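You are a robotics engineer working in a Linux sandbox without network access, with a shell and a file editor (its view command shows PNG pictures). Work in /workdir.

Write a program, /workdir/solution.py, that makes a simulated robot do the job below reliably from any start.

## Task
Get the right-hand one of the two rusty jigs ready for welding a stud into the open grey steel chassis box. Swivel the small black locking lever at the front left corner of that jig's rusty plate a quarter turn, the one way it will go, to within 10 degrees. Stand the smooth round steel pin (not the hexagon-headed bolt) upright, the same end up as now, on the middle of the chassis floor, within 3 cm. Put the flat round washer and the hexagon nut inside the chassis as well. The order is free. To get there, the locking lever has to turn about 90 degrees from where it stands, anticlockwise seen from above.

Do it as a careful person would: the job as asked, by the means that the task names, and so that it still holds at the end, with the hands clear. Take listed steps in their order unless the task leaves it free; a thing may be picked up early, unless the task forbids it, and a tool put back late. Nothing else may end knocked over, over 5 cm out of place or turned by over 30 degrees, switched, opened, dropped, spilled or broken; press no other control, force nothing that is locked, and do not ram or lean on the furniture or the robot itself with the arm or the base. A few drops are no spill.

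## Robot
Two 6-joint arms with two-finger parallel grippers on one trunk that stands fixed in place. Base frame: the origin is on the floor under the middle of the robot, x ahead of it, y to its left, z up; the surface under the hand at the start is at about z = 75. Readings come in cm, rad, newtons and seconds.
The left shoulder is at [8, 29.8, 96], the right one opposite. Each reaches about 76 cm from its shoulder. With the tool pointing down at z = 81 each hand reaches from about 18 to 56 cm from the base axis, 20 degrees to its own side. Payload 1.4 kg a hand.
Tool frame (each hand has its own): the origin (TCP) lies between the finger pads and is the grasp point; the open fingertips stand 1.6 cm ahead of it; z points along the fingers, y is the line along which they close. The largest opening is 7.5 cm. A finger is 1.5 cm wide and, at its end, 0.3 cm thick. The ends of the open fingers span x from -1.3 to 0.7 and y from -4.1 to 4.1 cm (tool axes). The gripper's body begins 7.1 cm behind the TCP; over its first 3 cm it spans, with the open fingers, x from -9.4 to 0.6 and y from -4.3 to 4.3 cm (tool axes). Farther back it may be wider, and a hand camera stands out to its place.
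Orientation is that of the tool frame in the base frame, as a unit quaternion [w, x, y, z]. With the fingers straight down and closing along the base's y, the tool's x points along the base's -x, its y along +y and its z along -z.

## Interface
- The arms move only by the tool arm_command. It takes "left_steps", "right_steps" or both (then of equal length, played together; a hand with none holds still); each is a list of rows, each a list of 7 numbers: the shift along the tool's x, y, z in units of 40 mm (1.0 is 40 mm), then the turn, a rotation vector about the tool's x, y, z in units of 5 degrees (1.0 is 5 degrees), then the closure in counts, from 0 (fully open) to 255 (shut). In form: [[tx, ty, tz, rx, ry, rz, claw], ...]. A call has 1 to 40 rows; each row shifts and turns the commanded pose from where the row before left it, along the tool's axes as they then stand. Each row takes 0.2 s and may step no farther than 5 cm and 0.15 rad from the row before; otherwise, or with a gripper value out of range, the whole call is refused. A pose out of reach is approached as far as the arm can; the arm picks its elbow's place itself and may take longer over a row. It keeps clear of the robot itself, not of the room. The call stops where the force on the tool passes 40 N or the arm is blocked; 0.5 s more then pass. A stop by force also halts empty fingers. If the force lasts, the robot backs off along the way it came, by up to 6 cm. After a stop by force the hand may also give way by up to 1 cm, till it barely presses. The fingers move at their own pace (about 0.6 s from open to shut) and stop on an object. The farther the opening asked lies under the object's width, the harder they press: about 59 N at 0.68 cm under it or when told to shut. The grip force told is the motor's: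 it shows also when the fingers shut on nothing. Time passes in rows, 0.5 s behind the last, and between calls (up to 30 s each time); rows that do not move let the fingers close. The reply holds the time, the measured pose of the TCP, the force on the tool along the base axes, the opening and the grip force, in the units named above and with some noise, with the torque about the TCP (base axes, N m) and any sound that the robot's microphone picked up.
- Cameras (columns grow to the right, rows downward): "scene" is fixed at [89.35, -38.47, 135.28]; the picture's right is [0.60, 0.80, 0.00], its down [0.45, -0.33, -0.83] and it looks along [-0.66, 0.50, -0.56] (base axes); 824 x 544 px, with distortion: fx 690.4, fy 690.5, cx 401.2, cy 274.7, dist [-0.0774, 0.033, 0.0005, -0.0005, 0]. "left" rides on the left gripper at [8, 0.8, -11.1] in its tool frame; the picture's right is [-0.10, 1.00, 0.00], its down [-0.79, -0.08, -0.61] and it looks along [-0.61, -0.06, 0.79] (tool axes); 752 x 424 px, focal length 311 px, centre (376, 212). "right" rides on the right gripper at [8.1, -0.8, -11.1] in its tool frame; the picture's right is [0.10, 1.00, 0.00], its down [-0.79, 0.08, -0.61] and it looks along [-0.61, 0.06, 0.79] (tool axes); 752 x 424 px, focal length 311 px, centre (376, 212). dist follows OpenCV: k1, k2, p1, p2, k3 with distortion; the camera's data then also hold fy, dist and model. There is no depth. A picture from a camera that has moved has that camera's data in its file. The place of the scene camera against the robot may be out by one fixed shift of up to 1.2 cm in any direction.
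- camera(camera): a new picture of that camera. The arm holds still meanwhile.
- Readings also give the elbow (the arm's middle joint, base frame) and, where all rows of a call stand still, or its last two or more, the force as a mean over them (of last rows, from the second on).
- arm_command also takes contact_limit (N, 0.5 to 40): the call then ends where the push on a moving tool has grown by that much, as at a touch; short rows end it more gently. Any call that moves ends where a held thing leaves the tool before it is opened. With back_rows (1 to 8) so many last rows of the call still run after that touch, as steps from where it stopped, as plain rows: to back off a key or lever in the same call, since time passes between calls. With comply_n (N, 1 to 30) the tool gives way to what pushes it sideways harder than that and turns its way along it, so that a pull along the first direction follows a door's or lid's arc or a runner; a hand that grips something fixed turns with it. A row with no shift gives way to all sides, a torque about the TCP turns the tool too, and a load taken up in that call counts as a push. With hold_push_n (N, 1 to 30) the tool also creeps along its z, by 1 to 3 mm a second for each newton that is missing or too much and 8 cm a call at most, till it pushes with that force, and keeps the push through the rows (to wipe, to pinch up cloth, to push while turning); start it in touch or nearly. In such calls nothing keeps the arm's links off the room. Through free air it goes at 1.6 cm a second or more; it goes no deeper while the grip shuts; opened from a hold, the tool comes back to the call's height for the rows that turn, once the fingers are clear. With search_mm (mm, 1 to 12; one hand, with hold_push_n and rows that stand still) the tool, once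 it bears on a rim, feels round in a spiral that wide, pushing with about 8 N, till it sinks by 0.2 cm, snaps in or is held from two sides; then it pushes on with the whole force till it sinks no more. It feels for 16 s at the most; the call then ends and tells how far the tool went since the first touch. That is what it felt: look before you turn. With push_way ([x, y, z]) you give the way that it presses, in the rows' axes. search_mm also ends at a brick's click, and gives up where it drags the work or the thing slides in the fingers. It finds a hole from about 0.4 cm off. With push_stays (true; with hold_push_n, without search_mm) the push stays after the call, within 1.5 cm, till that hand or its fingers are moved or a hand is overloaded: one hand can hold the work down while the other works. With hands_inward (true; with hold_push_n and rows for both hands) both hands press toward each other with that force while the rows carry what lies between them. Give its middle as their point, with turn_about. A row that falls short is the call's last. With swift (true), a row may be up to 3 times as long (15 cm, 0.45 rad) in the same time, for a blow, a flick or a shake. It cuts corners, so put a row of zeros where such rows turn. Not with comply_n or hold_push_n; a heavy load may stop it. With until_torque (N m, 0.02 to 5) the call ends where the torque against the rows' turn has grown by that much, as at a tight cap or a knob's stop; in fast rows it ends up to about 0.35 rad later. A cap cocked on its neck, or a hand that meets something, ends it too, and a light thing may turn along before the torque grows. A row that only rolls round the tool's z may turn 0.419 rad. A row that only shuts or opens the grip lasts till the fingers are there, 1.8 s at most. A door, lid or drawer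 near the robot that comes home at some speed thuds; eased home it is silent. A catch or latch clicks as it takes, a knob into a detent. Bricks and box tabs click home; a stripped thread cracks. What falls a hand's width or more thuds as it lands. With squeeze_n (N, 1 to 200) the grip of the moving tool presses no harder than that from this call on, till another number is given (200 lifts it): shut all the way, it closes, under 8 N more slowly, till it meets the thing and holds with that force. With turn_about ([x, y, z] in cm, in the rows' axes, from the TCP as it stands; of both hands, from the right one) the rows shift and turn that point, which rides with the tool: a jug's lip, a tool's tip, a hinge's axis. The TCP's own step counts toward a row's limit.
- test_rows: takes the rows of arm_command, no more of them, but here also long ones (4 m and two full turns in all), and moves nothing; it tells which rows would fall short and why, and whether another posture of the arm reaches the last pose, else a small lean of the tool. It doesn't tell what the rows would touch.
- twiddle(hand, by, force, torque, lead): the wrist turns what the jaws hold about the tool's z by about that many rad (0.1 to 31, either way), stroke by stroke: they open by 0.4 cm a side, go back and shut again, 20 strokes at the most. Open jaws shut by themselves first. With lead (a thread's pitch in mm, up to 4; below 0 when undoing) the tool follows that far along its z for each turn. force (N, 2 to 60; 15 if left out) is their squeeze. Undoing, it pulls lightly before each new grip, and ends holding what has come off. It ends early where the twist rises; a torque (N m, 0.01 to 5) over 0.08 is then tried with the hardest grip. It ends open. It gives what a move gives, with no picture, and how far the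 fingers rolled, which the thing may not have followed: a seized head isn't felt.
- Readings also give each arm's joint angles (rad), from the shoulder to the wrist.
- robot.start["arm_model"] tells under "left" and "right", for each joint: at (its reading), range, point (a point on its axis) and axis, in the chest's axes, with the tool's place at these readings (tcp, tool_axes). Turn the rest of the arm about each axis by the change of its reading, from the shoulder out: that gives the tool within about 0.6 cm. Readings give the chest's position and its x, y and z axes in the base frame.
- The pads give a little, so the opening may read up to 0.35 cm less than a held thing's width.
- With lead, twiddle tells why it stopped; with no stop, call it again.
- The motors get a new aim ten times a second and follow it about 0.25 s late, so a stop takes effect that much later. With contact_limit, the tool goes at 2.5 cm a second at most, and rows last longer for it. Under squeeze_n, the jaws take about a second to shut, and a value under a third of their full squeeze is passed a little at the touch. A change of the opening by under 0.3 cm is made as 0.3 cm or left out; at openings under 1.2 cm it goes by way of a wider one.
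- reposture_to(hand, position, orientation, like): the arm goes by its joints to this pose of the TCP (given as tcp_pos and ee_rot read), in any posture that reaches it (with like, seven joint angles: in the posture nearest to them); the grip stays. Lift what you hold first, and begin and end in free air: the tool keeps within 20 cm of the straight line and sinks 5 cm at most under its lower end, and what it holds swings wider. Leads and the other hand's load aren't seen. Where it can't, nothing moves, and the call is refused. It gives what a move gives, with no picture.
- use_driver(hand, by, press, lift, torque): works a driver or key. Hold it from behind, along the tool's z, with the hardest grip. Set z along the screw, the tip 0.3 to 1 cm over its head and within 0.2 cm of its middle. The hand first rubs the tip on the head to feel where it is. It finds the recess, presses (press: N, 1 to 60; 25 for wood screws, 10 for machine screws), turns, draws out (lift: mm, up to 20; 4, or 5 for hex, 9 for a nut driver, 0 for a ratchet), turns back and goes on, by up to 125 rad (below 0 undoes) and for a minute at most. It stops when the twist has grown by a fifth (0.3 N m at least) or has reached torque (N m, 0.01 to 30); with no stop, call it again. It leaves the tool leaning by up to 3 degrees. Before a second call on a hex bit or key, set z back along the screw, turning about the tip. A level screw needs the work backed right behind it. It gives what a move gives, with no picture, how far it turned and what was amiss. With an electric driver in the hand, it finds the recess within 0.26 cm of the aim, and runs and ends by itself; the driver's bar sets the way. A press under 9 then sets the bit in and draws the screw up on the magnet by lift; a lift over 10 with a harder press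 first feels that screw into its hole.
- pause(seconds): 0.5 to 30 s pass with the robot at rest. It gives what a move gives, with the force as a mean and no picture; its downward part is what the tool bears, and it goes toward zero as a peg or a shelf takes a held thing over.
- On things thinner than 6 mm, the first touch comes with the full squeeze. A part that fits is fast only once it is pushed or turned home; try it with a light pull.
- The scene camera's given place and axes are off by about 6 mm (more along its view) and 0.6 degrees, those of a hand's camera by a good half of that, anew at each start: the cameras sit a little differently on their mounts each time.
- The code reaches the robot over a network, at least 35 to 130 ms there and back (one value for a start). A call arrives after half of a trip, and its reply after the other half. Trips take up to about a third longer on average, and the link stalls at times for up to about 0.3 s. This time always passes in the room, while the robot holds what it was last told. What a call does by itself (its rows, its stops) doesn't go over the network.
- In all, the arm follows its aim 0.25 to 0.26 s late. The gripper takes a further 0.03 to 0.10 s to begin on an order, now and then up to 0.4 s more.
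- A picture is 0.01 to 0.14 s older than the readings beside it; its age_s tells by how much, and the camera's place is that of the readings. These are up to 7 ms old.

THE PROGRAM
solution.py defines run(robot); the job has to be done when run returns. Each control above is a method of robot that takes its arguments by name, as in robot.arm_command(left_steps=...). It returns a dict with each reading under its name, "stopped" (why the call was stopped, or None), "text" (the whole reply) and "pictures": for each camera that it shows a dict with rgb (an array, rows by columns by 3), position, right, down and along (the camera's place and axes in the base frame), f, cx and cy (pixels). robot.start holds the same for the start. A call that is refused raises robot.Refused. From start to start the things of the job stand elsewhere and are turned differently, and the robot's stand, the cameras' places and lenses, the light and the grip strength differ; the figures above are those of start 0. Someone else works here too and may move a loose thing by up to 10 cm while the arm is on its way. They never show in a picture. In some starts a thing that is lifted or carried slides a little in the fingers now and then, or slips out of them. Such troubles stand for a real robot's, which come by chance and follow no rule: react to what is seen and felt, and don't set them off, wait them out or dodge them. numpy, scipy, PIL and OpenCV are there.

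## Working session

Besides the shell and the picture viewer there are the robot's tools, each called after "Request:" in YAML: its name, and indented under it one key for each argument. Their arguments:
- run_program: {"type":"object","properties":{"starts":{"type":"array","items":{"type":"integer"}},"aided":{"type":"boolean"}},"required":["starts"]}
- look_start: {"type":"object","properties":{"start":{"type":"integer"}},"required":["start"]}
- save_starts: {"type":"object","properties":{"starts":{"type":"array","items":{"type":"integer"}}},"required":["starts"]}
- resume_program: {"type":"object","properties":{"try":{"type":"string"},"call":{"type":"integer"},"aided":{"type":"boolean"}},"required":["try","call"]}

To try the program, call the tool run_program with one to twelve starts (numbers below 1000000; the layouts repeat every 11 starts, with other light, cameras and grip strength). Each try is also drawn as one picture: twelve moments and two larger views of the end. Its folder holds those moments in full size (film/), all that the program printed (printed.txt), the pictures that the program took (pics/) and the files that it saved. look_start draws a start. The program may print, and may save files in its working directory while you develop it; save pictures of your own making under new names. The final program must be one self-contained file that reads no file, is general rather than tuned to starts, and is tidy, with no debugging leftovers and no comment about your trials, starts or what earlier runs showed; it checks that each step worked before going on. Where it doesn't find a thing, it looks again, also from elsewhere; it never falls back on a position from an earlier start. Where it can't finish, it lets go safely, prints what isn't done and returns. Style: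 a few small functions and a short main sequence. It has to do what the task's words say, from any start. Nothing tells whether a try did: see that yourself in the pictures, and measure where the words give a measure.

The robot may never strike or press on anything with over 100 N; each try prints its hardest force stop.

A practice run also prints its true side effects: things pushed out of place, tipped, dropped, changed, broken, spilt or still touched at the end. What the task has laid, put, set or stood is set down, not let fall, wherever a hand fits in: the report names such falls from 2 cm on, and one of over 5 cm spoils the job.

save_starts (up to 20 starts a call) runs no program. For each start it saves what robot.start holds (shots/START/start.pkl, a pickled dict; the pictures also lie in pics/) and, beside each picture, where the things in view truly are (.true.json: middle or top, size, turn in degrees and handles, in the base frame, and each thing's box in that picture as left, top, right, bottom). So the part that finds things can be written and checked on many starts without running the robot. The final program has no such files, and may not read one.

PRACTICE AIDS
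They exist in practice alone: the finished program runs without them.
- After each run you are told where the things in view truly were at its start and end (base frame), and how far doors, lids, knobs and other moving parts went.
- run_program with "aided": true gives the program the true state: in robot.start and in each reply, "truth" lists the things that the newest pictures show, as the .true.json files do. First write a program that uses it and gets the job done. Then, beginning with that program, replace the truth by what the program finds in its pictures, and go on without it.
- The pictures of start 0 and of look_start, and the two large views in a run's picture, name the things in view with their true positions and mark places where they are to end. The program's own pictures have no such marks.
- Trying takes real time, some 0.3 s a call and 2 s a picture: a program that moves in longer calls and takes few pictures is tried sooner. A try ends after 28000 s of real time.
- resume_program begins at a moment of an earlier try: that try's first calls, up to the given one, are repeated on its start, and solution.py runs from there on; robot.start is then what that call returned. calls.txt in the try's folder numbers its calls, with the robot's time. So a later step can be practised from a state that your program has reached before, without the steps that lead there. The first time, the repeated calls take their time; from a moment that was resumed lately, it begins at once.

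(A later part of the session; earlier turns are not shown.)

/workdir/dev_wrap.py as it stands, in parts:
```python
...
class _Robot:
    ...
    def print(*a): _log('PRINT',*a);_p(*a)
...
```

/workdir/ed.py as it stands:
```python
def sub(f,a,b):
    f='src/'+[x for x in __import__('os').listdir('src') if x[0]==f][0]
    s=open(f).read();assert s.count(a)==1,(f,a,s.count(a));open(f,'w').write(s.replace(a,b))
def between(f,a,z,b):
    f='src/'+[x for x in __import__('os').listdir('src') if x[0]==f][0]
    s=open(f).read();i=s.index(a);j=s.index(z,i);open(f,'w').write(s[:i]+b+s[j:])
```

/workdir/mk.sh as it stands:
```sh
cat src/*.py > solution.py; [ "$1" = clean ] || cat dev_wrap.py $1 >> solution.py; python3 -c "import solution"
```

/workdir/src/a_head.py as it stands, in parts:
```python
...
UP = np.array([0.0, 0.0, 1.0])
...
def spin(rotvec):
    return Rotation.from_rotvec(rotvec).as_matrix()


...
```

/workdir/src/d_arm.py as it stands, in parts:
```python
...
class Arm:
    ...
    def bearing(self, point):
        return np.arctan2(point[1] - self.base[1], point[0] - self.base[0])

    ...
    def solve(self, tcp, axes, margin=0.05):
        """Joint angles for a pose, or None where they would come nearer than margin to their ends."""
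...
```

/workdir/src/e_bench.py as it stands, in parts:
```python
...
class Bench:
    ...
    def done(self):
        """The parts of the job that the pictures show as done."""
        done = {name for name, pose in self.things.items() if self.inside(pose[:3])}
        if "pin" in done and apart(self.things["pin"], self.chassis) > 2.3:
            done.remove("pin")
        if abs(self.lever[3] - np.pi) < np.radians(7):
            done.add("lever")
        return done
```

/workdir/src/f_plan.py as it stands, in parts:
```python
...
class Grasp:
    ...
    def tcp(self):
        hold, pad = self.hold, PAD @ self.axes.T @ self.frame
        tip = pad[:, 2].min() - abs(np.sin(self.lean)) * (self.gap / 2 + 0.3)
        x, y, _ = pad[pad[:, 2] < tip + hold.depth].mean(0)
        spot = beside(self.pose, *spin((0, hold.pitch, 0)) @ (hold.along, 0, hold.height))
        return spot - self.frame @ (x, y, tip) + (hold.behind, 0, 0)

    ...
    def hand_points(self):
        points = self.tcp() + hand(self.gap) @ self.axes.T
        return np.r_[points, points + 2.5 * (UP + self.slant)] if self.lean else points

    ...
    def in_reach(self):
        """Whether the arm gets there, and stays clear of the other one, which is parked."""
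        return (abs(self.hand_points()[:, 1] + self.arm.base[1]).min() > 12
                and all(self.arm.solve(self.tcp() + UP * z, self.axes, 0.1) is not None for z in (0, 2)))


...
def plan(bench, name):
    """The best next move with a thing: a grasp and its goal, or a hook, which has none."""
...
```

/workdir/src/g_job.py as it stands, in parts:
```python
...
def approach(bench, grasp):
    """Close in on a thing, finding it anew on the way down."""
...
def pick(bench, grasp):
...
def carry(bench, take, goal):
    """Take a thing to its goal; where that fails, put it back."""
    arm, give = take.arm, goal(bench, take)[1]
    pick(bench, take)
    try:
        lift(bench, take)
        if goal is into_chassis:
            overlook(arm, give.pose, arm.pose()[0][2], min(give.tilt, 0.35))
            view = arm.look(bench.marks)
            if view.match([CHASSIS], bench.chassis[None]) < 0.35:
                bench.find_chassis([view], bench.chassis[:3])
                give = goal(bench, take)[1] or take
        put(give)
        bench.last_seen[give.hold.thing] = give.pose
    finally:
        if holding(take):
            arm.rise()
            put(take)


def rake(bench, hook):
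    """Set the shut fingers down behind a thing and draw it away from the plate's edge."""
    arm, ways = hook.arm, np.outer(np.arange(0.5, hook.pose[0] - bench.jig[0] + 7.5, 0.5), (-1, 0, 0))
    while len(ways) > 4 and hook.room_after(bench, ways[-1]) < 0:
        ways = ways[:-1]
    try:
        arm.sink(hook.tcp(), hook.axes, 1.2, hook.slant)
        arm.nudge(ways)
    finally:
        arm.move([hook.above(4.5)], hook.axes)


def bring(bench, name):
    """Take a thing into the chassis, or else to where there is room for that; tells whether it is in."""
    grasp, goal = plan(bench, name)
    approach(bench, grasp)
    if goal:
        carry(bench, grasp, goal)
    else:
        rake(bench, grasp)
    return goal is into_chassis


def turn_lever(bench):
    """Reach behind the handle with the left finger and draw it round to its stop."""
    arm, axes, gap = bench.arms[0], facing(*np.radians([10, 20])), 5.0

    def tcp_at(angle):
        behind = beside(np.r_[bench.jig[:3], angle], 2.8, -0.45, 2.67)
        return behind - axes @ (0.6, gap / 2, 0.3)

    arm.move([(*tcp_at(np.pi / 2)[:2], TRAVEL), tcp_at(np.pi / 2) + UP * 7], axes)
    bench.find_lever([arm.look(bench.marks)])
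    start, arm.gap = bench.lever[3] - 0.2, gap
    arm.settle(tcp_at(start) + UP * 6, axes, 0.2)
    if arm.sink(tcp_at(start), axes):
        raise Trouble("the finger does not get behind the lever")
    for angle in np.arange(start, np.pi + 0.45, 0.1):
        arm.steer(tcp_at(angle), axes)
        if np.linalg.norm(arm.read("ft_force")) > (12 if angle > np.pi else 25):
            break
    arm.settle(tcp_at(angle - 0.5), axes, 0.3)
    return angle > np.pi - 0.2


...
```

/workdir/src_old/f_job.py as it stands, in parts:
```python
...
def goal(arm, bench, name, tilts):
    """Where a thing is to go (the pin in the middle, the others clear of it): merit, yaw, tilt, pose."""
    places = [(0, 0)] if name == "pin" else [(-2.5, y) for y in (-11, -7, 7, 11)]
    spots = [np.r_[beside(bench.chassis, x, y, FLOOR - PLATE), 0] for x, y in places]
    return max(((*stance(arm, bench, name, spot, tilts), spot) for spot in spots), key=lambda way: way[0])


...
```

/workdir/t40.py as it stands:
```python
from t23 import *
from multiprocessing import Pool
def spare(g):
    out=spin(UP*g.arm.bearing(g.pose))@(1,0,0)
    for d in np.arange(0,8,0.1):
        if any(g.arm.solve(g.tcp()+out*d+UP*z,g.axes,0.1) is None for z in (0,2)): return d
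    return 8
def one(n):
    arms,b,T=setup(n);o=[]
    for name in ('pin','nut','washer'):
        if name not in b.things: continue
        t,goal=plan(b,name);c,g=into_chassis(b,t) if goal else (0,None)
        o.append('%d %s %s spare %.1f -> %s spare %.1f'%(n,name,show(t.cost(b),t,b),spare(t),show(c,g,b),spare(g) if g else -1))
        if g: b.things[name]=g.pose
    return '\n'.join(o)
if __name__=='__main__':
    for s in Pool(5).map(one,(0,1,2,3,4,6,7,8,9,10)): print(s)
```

Request:
run_program:
  starts: [222,220]
  aided: true

```text
start 222: the program ran to its end; ended at 533 s after 266 calls; force stops 0; side effects: none; picture: runs/038_start222/film.png
truly, at the start (base frame, cm): locking lever middle [34.8, 13.1, 82.6], turned to 0.0 degrees (shut 0.0, open 90.0); stop pin middle [28.5, -8.9, 77.9], turned -62.0 degrees; steel chassis middle [49.5, -1.5, 84.6], turned -90.0 degrees; washer middle [39.1, 31.0, 75.1], turned 103.0 degrees; nut middle [27.4, -2.9, 75.4], turned 147.0 degrees; right swing clamp arm middle [47.6, -22.4, 90.5], turned to 0.0 degrees (shut 0.0, open 90.0); right swing clamp rod middle [51.6, -22.4, 87.3], slid to 0.0 (shut 0.0, open 1.2); air tube offcut middle [44.2, -38.8, 75.3], turned -90.0 degrees; start box lead middle [26.5, -31.0, 74.4]; steel strip middle [55.4, -36.7, 75.1], turned -72.0 degrees; red start button middle [51.1, -49.2, 82.8], slid to -0.0 (shut 0.0, open 0.4); bolt middle [28.0, -15.7, 75.9], turned -90.0 degrees; start button box middle [50.4, -48.5, 78.9], turned -48.0 degrees; foot switch middle [33.6, 54.6, 79.3], turned -90.0 degrees; rear jig near clamp arm middle [52.9, 54.4, 92.7], turned to 0.0 degrees (shut 0.0, open 90.0); rear jig near clamp rod middle [52.9, 52.1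, 88.3], slid to 0.0 (shut 0.0, open 2.5)
truly, at the end (base frame, cm): locking lever middle [34.0, 12.3, 82.6], turned to 90.0 degrees (shut 0.0, open 90.0); stop pin middle [49.7, -1.4, 83.1], turned -80.0 degrees; steel chassis middle [49.5, -1.5, 84.6], turned -90.0 degrees; washer middle [46.8, 5.8, 80.3], turned 9.0 degrees; nut middle [47.1, -8.7, 80.6], turned 60.0 degrees; start box lead middle [26.5, -31.0, 74.4]; bolt middle [28.0, -15.7, 75.9], turned -90.0 degrees; right swing clamp arm middle [47.6, -22.4, 90.5], turned to 0.0 degrees (shut 0.0, open 90.0); left swing clamp rod middle [46.2, 20.0, 87.5], slid to 0.0 (shut 0.0, open 3.0); left swing clamp arm middle [48.5, 20.0, 91.7], turned to 0.0 degrees (shut 0.0, open 90.0); foot switch middle [33.6, 54.6, 79.3], turned -90.0 degrees; pedal lead middle [25.6, 38.9, 66.1]; right swing clamp rod middle [51.6, -22.4, 87.3], slid to 0.0 (shut 0.0, open 1.2); air tube offcut middle [44.2, -38.8, 75.3], turned -90.0 degrees; red start button middle [51.1, -49.2, 82.8], slid to -0.0 (shut 0.0, open 0.4); earth lead middle [25.9, 4.1, 67.6]
truly, parts that move: locking lever turns from 0 (shut) to 90 (open) degrees: 0 at the start, 0 to 90 on the way, 90 at the end; right swing clamp arm turns from 0 (shut) to 90 (open) degrees: 0 at the start, 0 to 0 on the way, 0 at the end; right swing clamp rod slides from 0 (shut) to 12 (open) mm: 0 at the start, 0 to 0 on the way, 0 at the end; red start button slides from 0 (shut) to 4 (open) mm: -0 at the start, -0 to -0 on the way, -0 at the end; rear jig near clamp arm turns from 0 (shut) to 90 (open) degrees: 0 at the start, 0 to 0 on the way, 0 at the end; rear jig near clamp rod slides from 0 (shut) to 25 (open) mm: 0 at the start, 0 to 0 on the way, 0 at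 the end; left swing clamp rod slides from 0 (shut) to 30 (open) mm: 0 at the start, 0 to 0 on the way, 0 at the end; left swing clamp arm turns from 0 (shut) to 90 (open) degrees: 0 at the start, 0 to 0 on the way, 0 at the end
The jig is ready.

start 220: the program ran to its end; ended at 553 s after 272 calls; force stops 0; side effects: none; picture: runs/038_start220/film.png
truly, at the start (base frame, cm): locking lever middle [34.8, 13.1, 82.6], turned to 0.0 degrees (shut 0.0, open 90.0); stop pin middle [29.0, 9.2, 77.9], turned 123.0 degrees; steel chassis middle [49.5, -1.5, 84.6], turned -90.0 degrees; washer middle [28.9, 35.1, 75.1], turned -120.0 degrees; nut middle [26.5, 21.3, 75.4], turned 113.0 degrees; right swing clamp arm middle [47.6, -22.4, 90.5], turned to 0.0 degrees (shut 0.0, open 90.0); right swing clamp rod middle [51.6, -22.4, 87.3], slid to 0.0 (shut 0.0, open 1.2); air tube offcut middle [44.2, -38.8, 75.3], turned -90.0 degrees; start box lead middle [26.5, -31.0, 74.4]; steel strip middle [55.4, -36.7, 75.1], turned -72.0 degrees; red start button middle [51.1, -49.2, 82.8], slid to -0.0 (shut 0.0, open 0.4); start button box middle [50.4, -48.5, 78.9], turned -48.0 degrees; left swing clamp arm middle [48.5, 20.0, 91.7], turned to 0.0 degrees (shut 0.0, open 90.0); left swing clamp rod middle [46.2, 20.0, 87.5], slid to 0.0 (shut 0.0, open 3.0); bolt middle [28.0, -6.2, 75.9], turned -90.0 degrees; hammer middle [47.8, -72.0, 76.5], turned -105.0 degrees
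truly, at the end (base frame, cm): locking lever middle [34.0, 12.3, 82.6], turned to 90.0 degrees (shut 0.0, open 90.0); stop pin middle [50.0, -2.0, 83.1], turned 145.0 degrees; steel chassis middle [49.5, -1.5, 84.6], turned -90.0 degrees; washer middle [46.9, 9.4, 80.3], turned 147.0 degrees; nut middle [46.8, 5.5, 80.6], turned 178.0 degrees; start box lead middle [26.5, -31.0, 74.4]; right swing clamp arm middle [47.6, -22.4, 90.5], turned to 0.0 degrees (shut 0.0, open 90.0); left swing clamp rod middle [46.2, 20.0, 87.5], slid to 0.0 (shut 0.0, open 3.0); left swing clamp arm middle [48.5, 20.0, 91.7], turned to 0.0 degrees (shut 0.0, open 90.0); bolt middle [28.0, -6.2, 75.9], turned -90.0 degrees; right swing clamp rod middle [51.6, -22.4, 87.3], slid to 0.0 (shut 0.0, open 1.2); foot switch middle [33.6, 54.6, 79.3], turned -90.0 degrees; pedal lead middle [25.6, 38.9, 66.1]; air tube offcut middle [44.2, -38.8, 75.3], turned -90.0 degrees; rear jig near clamp rod middle [52.9, 52.1, 88.3], slid to 0.0 (shut 0.0, open 2.5); rear jig near clamp arm middle [52.9, 54.4, 92.7], turned to 0.0 degrees (shut 0.0, open 90.0)
truly, parts that move: locking lever turns from 0 (shut) to 90 (open) degrees: 0 at the start, 0 to 90 on the way, 90 at the end; right swing clamp arm turns from 0 (shut) to 90 (open) degrees: 0 at the start, 0 to 0 on the way, 0 at the end; right swing clamp rod slides from 0 (shut) to 12 (open) mm: 0 at the start, 0 to 0 on the way, 0 at the end; red start button slides from 0 (shut) to 4 (open) mm: -0 at the start, -0 to -0 on the way, -0 at the end; left swing clamp arm turns from 0 (shut) to 90 (open) degrees: 0 at the start, 0 to 0 on the way, 0 at the end; left swing clamp rod slides from 0 (shut) to 30 (open) mm: 0 at the start, 0 to 0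 on the way, 0 at the end; rear jig near clamp rod slides from 0 (shut) to 25 (open) mm: 0 at the start, 0 to 0 on the way, 0 at the end; rear jig near clamp arm turns from 0 (shut) to 90 (open) degrees: 0 at the start, 0 to 0 on the way, 0 at the end
The jig is ready.
```

```bash
cd /workdir && tail -75 runs/038_start220/log.txt | grep -v -E 'align|look' | cut -c1-150 | head -48; for s in 220 229 221 223; do echo $s; tail -58 runs/037_start$s/calls.txt | awk '{printf "%s ", ($4=="camera"?"C":"a")} END {print ""}'; done
```

```text
211 find HANDLE [34.32 12.1  80.    1.57] 0.67 [0.27 0.54 0.65 0.68 0.16 0.01 0.01 0.39 0.3 ]
211 find washer [46.49  9.22 80.18  0.03] 0.98 [0.03 0.02 0.01 0.01 0.79 0.01 1.04 0.8  0.93]
211 find nut [46.29  5.31 80.22  1.05] 0.73 [0.05 0.01 0.03 0.01 0.63 0.01 0.73 0.73 0.66]
211 find pin [49.51 -2.23 80.25  0.42] 0.72 [0.37 0.06 0.05 0.02 0.64 0.45 0.52 0.8  0.46]
211 find bolt [27.67 -6.41 75.    1.58] 0.77 [ 0.77  0.77  0.54  0.58  0.42 -0.32 -0.32 -0.32 -0.32]
213 find HANDLE [34.32 12.1  80.    1.61] 0.68 
214   steer [36.09 12.42 89.16] off [-0.14  0.37 -0.44] [0.5 0.5 0.2] F [-3.2  0.7  0.9]
215   steer [36.09 12.42 89.16] off [0.14 0.02 0.06] [ 0.  -0.2  0. ] F [-0.8  0.1 -2.9]
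216   steer [36.09 12.42 86.79] off [-0.08  0.05 -0.04] [-0.1  0.1 -0. ] F [-4.2  3.3 -0.7]
217   steer [36.09 12.42 85.32] off [-0.06  0.09 -0.08] [ 0.1 -0.   0.1] F [ 0.3 -0.7  2.5]
218   steer [36.09 12.42 84.4 ] off [-0.09  0.07 -0.01] [ 0.  -0.1  0. ] F [-0.3  0.4  1.6]
219   steer [36.09 12.42 83.9 ] off [-0.08  0.04 -0.16] [ 0.   0.1 -0. ] F [0.2 0.1 2.2]
220   steer [36.09 12.42 83.5 ] off [-0.07  0.04 -0.16] [ 0. -0. -0.] F [ 0.6 -0.3  1.3]
221   steer [36.09 12.42 83.15] off [-0.09  0.05 -0.24] [ 0.2  0.3 -0.1] F [-1.4  1.7  0.9]
221 sink False
222   steer [36.09 12.42 83.16] off [ 0.06 -0.01 -0.23] [-0.   0.2  0.1] F [ 0.7 -1.1  0.5]
223   steer [35.81 12.49 83.16] off [-0.05  0.09 -0.27] [ 0.2  0.3 -0.1] F [ 2.1 -1.6 -0.2]
224   steer [35.54 12.54 83.16] off [0.07 0.   0.12] [-0.2 -0.3 -0. ] F [ 1.8  0.6 -0.9]
225   steer [35.25 12.55 83.16] off [ 0.33 -0.01  0.15] [-0.4 -0.8 -0.1] F [ 2.5 -0.2 -0.4]
226   steer [34.97 12.55 83.16] off [ 0.58 -0.04  0.12] [-0.  -1.1  0.1] F [ 5.6 -0.8 -0.2]
227   steer [34.69 12.51 83.16] off [ 0.75 -0.04  0.15] [-0.2 -1.9  0.3] F [ 6.  -1.1 -0.4]
228   steer [34.41 12.44 83.16] off [0.82 0.03 0.13] [ 0.  -1.9  0.4] F [ 8.  -0.3 -1.4]
229   steer [34.14 12.35 83.16] off [0.24 0.06 0.14] [ 0.5 -0.8  0.1] F [ 7.   0.  -1.7]
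230   steer [33.89 12.23 83.16] off [0.34 0.15 0.1 ] [ 0.3 -0.8  0.4] F [ 6.4  0.3 -0.1]
231   steer [33.64 12.08 83.16] off [0.3  0.2  0.12] [ 0.1 -0.5  0.4] F [8.8 0.4 0.8]
232   steer [33.42 11.92 83.16] off [-0.18  0.04  0.06] [ 0.4  0.1 -0.5] F [ 8.4 -0.4  0.5]
233   steer [33.2  11.73 83.16] off [0.24 0.11 0.09] [ 0.1 -0.5 -0.2] F [3.5 4.6 3.2]
234   steer [33.01 11.52 83.16] off [0.32 0.21 0.05] [ 0.3 -0.7  0.3] F [5.6 3.8 3.7]
235   steer [32.85 11.29 83.16] off [ 0.04  0.07 -0.02] [ 0.3 -0.4  0.2] F [3.7 3.7 3.1]
236   steer [32.7  11.05 83.16] off [-0.03  0.03 -0.02] [0.1 0.2 0.1] F [0.1 6.5 3.2]
237   steer [32.58 10.79 83.16] off [-0.16 -0.11 -0.01] [ 0.   0.2 -0.1] F [0.9 6.3 2.2]
238   steer [32.49 10.52 83.16] off [-0.04  0.31 -0.17] [ 1.7 -0.6  0.3] F [-0.8  2.   2.6]
239   steer [32.42 10.25 83.16] off [ 0.03  0.54 -0.2 ] [ 1.6 -0.6  0.5] F [-1.7  5.   1.6]
240   steer [32.38  9.96 83.16] off [ 0.07  0.77 -0.18] [ 1.6 -0.6  0.5] F [-0.1  6.5  0.2]
241   steer [32.37  9.68 83.16] off [-0.1   0.64 -0.19] [ 1.3  0.2 -0. ] F [-0.9  7.4  1.5]
242   steer [32.39  9.4  83.16] off [-0.3   0.26 -0.14] [0.6 1.  0.1] F [-0.7  8.3  0.6]
243   steer [32.44  9.12 83.16] off [-0.3   0.59 -0.16] [ 2.3 -0.3  0.3] F [-1.1  4.4  1.4]
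244   steer [32.49 10.52 83.16] off [-0.04 -0.43 -0.35] [-1.3  0.  -0.4] F [ 1.4 -0.5  1.9]
245   steer [32.49 10.52 83.16] off [-0.04  0.23 -0.16] [-0.   0.2 -0. ] F [-0.5 -0.1 -3.8]
246 grip 5.0 -> 4.99 0.0 [32.46 10.74 83.01]
249 grip 7.5 -> 7.5 0.1 [ 19.97 -30.19  99.94]
253 TRUTH locking lever {'centre': [34.0, 12.3, 82.6], 'now': 90.0}
262 find JIG [34.13 11.41 80.17  0.  ] 0.69 
262 find JIG [34.53 11.63 80.14  0.  ] 0.71 
262 find JIG [33.94 13.94 80.47  0.  ] 0.71 
262 find JIG [34.71 12.59 80.28  0.  ] 0.56 
262 find CHASSIS [48.99 -1.79 80.    0.  ] 0.63 [0.28 0.38 0.38 0.44 0.81]
272 find HANDLE [34.33 12.11 80.    3.13] 0.9 [0.41 0.26 0.36 0.33 0.95 0.01 0.01 0.74 0.85]
220
a a a a a a a a a a a a a a a a a a a a a a a a a a a a a a a a a a a a a a C a C a a C a C a C a C a C a a C a C a 
229
a a a a a a a a a a a a a a a a a a a a a a a a a a a a a a a a a a a a a a C a C a a C a C a C a C a C a a C a C a 
221
a a a a a a a a a a a a a a a a a a a a a a a a a a a a a a a a a a a a a a C a C a a C a C a C a C a C a a C a C a 
223
a a a a a a a a a a a a a a a a a a a a a a a a a a a a a a a a a a a a a a C a C a a C a C a C a C a C a a C a C a 
```

```bash
cd /workdir && for d in runs/031_* runs/038_*; do echo $d $(grep 'find HANDLE' $d/log.txt | tail -1 | cut -c1-70) $(grep 'TRUTH locking' $d/log.txt | tail -1 | grep -o "'now': [0-9.]*"); grep steer $d/log.txt | tail -14 | python3 -c "
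import sys,re,numpy as np
print('   ',[round(float(np.linalg.norm([float(x) for x in re.findall(r'-?\d+\.\d*',l.split('F')[1])])),0) for l in sys.stdin])"; done
```

```text
runs/031_start121 245 find HANDLE [34.3 12.12 80. 3.09] 0.78 [0.44 0.26 0.29 0.35 0. 'now': 88.5
    [5.0, 7.0, 8.0, 7.0, 4.0, 4.0, 5.0, 8.0, 8.0, 7.0, 7.0, 6.0, 3.0, 5.0]
runs/031_start122 254 find HANDLE [34.64 6.89 80. 3.15] 0.79 [0.49 0.3 0.31 0.31 0. 'now': 90.0
    [8.0, 7.0, 6.0, 7.0, 7.0, 6.0, 6.0, 6.0, 8.0, 8.0, 11.0, 8.0, 3.0, 2.0]
runs/031_start123 256 find HANDLE [34.87 12.63 80. 3.15] 0.66 [0.42 0.42 0.27 0.45 0. 'now': 90.0
    [7.0, 7.0, 6.0, 8.0, 8.0, 5.0, 3.0, 6.0, 8.0, 6.0, 7.0, 10.0, 2.0, 1.0]
runs/031_start124 191 find HANDLE [34.92 7.26 80. 1.58] 0.65 [0.61 0.01 0.39 0.69 0. 'now': 0.0
    [3.0, 3.0, 4.0, 5.0, 2.0, 2.0, 2.0, 2.0, 5.0, 6.0, 2.0, 6.0, 8.0, 3.0]
runs/031_start125 251 find HANDLE [34.57 7.4 80. 3.12] 0.73 [0.56 0.31 0.38 0.34 0. 'now': 90.0
    [7.0, 6.0, 7.0, 7.0, 8.0, 8.0, 5.0, 5.0, 6.0, 9.0, 7.0, 12.0, 2.0, 5.0]
runs/031_start127 337 find HANDLE [34.75 12.04 80. 3.14] 0.61 [0.44 0.13 0.33 0.38 0. 'now': 90.0
    [9.0, 7.0, 9.0, 7.0, 6.0, 3.0, 8.0, 7.0, 8.0, 9.0, 11.0, 3.0, 3.0, 3.0]
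runs/031_start128 256 find HANDLE [34.9 7.45 80. 3.13] 0.74 [0.45 0.31 0.27 0.29 0. 'now': 90.0
    [6.0, 7.0, 6.0, 7.0, 7.0, 6.0, 6.0, 7.0, 7.0, 7.0, 9.0, 9.0, 2.0, 3.0]
runs/031_start129 303 find HANDLE [34.76 12.42 80. 3.13] 0.8 [0.48 0.28 0.29 0.29 0.8 'now': 90.0
    [8.0, 3.0, 4.0, 7.0, 7.0, 7.0, 4.0, 4.0, 8.0, 11.0, 10.0, 12.0, 2.0, 2.0]
runs/031_start130 362 find HANDLE [29.8 2.12 80. 3.07] 0.6 [0.37 0.37 0.37 0.3 0.6 'now': 87.6
    [6.0, 7.0, 6.0, 9.0, 7.0, 5.0, 4.0, 7.0, 8.0, 8.0, 8.0, 8.0, 3.0, 2.0]
runs/031_start131 365 find HANDLE [29.83 7.17 80. 3.12] 0.68 [0.41 0.43 0.31 0.5 0. 'now': 90.0
    [7.0, 8.0, 7.0, 6.0, 7.0, 4.0, 2.0, 5.0, 9.0, 4.0, 9.0, 10.0, 2.0, 1.0]
runs/038_start220 272 find HANDLE [34.33 12.11 80. 3.13] 0.9 [0.41 0.26 0.36 0.33 0.9 'now': 90.0
    [8.0, 7.0, 8.0, 6.0, 7.0, 7.0, 3.0, 6.0, 7.0, 8.0, 8.0, 5.0, 2.0, 4.0]
runs/038_start222 266 find HANDLE [34.91 12.65 80. 3.14] 0.72 [0.41 0.41 0.29 0.36 0. 'now': 90.0
    [9.0, 8.0, 8.0, 8.0, 8.0, 3.0, 3.0, 6.0, 6.0, 8.0, 8.0, 11.0, 3.0, 4.0]
```

```bash
cd /workdir && python3 - <<'EOF'
from ed import *
sub('f','''        """Whether the arm gets there, and stays clear of the other one, which is parked."""
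        return (abs(self.hand_points()[:, 1] + self.arm.base[1]).min() > 12
                and all(self.arm.solve(self.tcp() + UP * z, self.axes, 0.1) is not None for z in (0, 2)))
''','''        """Whether the arm gets there and a little farther, and stays clear of the other, parked one."""
        farther = spin(UP * self.arm.bearing(self.pose)) @ (0.6, 0, 2)
        return (abs(self.hand_points()[:, 1] + self.arm.base[1]).min() > 12
                and all(self.arm.solve(self.tcp() + way, self.axes, 0.1) is not None for way in (0, farther)))
''')
sub('g','''    arm, give = take.arm, goal(bench, take)[1]
    pick(bench, take)
''','''    arm, give = take.arm, goal(bench, take)[1]
    approach(bench, take)
    pick(bench, take)
''')
sub('g','''plate's edge."""
    arm, ways = hook.arm,''','''plate's edge."""
    approach(bench, hook)
    arm, ways = hook.arm,''')
sub('g','''    grasp, goal = plan(bench, name)
    approach(bench, grasp)
''','''    grasp, goal = plan(bench, name)
''')
sub('g','np.pi + 0.45, 0.1','np.pi + 0.65, 0.1')
sub('e','np.radians(7)','np.radians(6)')
EOF
sh mk.sh; OMP_NUM_THREADS=1 python3 t40.py
```

```text
0 pin l c1.3 at(-6,-3) yaw-57 t20 room1.4 spare 8.0 -> l c1.4 at(15,-14) yaw-35 t20 room3.4 spare 0.9
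0 nut l c1.0 at(-8,9) yaw-67 t15 room1.9 spare 8.0 -> l c1.5 at(12,-7) yaw0 t15 room1.8 spare 5.4
0 washer l c1.1 at(-6,23) yaw-90 t0 room2.0 spare 8.0 -> l c2.2 at(12,-3) yaw0 t9 room0.7 spare 4.8
1 pin r c1.7 at(-4,-11) yaw6 t20 room1.1 spare 8.0 -> r c1.4 at(15,-14) yaw30 t20 room3.4 spare 5.1
1 nut r c0.8 at(-9,-20) yaw65 t0 room1.8 spare 8.0 -> r c1.3 at(12,-21) yaw0 t9 room1.5 spare 6.6
1 washer l c1.3 at(-1,20) yaw82 t10 room2.0 spare 8.0 -> l c1.5 at(12,-7) yaw-5 t10 room1.6 spare 0.7
2 pin r c1.5 at(-6,-21) yaw58 t20 room1.1 spare 8.0 -> r c1.4 at(15,-14) yaw35 t20 room3.4 spare 2.6
2 nut r c1.0 at(-7,-15) yaw87 t5 room2.0 spare 8.0 -> r c1.4 at(12,-21) yaw0 t9 room1.5 spare 4.5
2 washer l c2.0 at(4,19) yaw88 t0 room0.7 spare 8.0 -> l c1.5 at(12,-7) yaw-5 t9 room1.4 spare 3.0
3 pin r c2.2 at(-3,-12) yaw-0 t10 room0.7 spare 8.0 -> r c1.2 at(15,-14) yaw30 t10 room2.7 spare 0.7
3 nut l c1.2 at(-7,3) yaw-86 t10 room1.4 spare 8.0 -> l c1.5 at(12,-7) yaw-10 t10 room1.6 spare 0.8
3 washer l c0.7 at(-8,16) yaw-32 t-5 room2.0 spare 8.0 -> l c2.3 at(12,-3) yaw0 t9 room0.7 spare 2.4
4 pin r c2.1 at(-3,-24) yaw12 t10 room0.6 spare 8.0 -> r c1.2 at(15,-14) yaw30 t10 room2.7 spare 0.7
4 nut l c1.1 at(-10,7) yaw-63 t10 room1.3 spare 8.0 -> l c1.5 at(12,-7) yaw-10 t10 room1.6 spare 0.8
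4 washer l c1.3 at(-5,12) yaw-10 t5 room0.9 spare 8.0 -> l c2.3 at(12,-3) yaw0 t9 room0.7 spare 2.4
6 pin l c1.2 at(-7,2) yaw-80 t20 room2.2 spare 8.0 -> l c1.4 at(15,-14) yaw-35 t20 room3.4 spare 0.9
6 nut l c1.1 at(-8,8) yaw53 t5 room1.9 spare 8.0 -> l c1.5 at(12,-7) yaw0 t9 room1.5 spare 3.0
6 washer l c0.8 at(-9,16) yaw14 t-10 room1.9 spare 8.0 -> l c2.2 at(12,-3) yaw0 t9 room0.7 spare 4.8
7 pin r c3.2 at(-2,-19) yaw-0 t20 room0.5 spare 8.0 -> r c1.4 at(18,-12) yaw30 t20 room3.8 spare 1.2
7 nut r c2.3 at(-5,-2) yaw142 t-5 room0.9 spare 8.0 -> r c1.8 at(18,-20) yaw-15 t9 room1.1 spare 0.7
7 washer l c0.7 at(-8,18) yaw-55 t0 room2.2 spare 8.0 -> l c1.9 at(13,-2) yaw15 t9 room1.0 spare 2.5
8 pin l c1.3 at(-5,7) yaw-38 t20 room1.2 spare 8.0 -> l c1.4 at(15,-14) yaw-35 t20 room3.4 spare 0.8
8 nut l c0.8 at(-9,12) yaw-98 t0 room3.6 spare 8.0 -> l c1.5 at(12,-7) yaw0 t9 room1.5 spare 3.0
8 washer l c0.8 at(3,21) yaw5 t0 room1.6 spare 8.0 -> l c2.2 at(12,-3) yaw0 t9 room0.7 spare 4.8
9 pin r c0.9 at(-10,-16) yaw34 t-10 room1.6 spare 8.0 -> r c1.4 at(15,-14) yaw85 t-10 room2.4 spare 1.4
9 nut l c3.0 at(-5,10) yaw-88 t5 room0.4 spare 8.0 -> l c1.6 at(12,-7) yaw0 t9 room1.5 spare 1.0
9 washer l c0.6 at(3,23) yaw-10 t0 room2.2 spare 8.0 -> l c2.3 at(12,-3) yaw0 t9 room0.7 spare 3.6
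10 pin r c1.4 at(-5,-4) yaw107 t0 room1.2 spare 8.0 -> r c1.0 at(15,-14) yaw30 t0 room1.8 spare 0.7
10 nut l c1.3 at(-7,8) yaw-94 t0 room1.5 spare 8.0 -> l c1.5 at(12,-7) yaw0 t9 room1.5 spare 4.3
10 washer l c0.8 at(-5,22) yaw-67 t0 room2.1 spare 8.0 -> l c2.2 at(12,-3) yaw0 t9 room0.7 spare 6.6
```

```bash
cd /workdir && sh mk.sh clean && wc -l solution.py && awk 'length>120' solution.py | wc -l && grep -n -E 'truth|pickle|open\(' solution.py
```

```text
918 solution.py
0
708:def into_the_open(bench, take):
```

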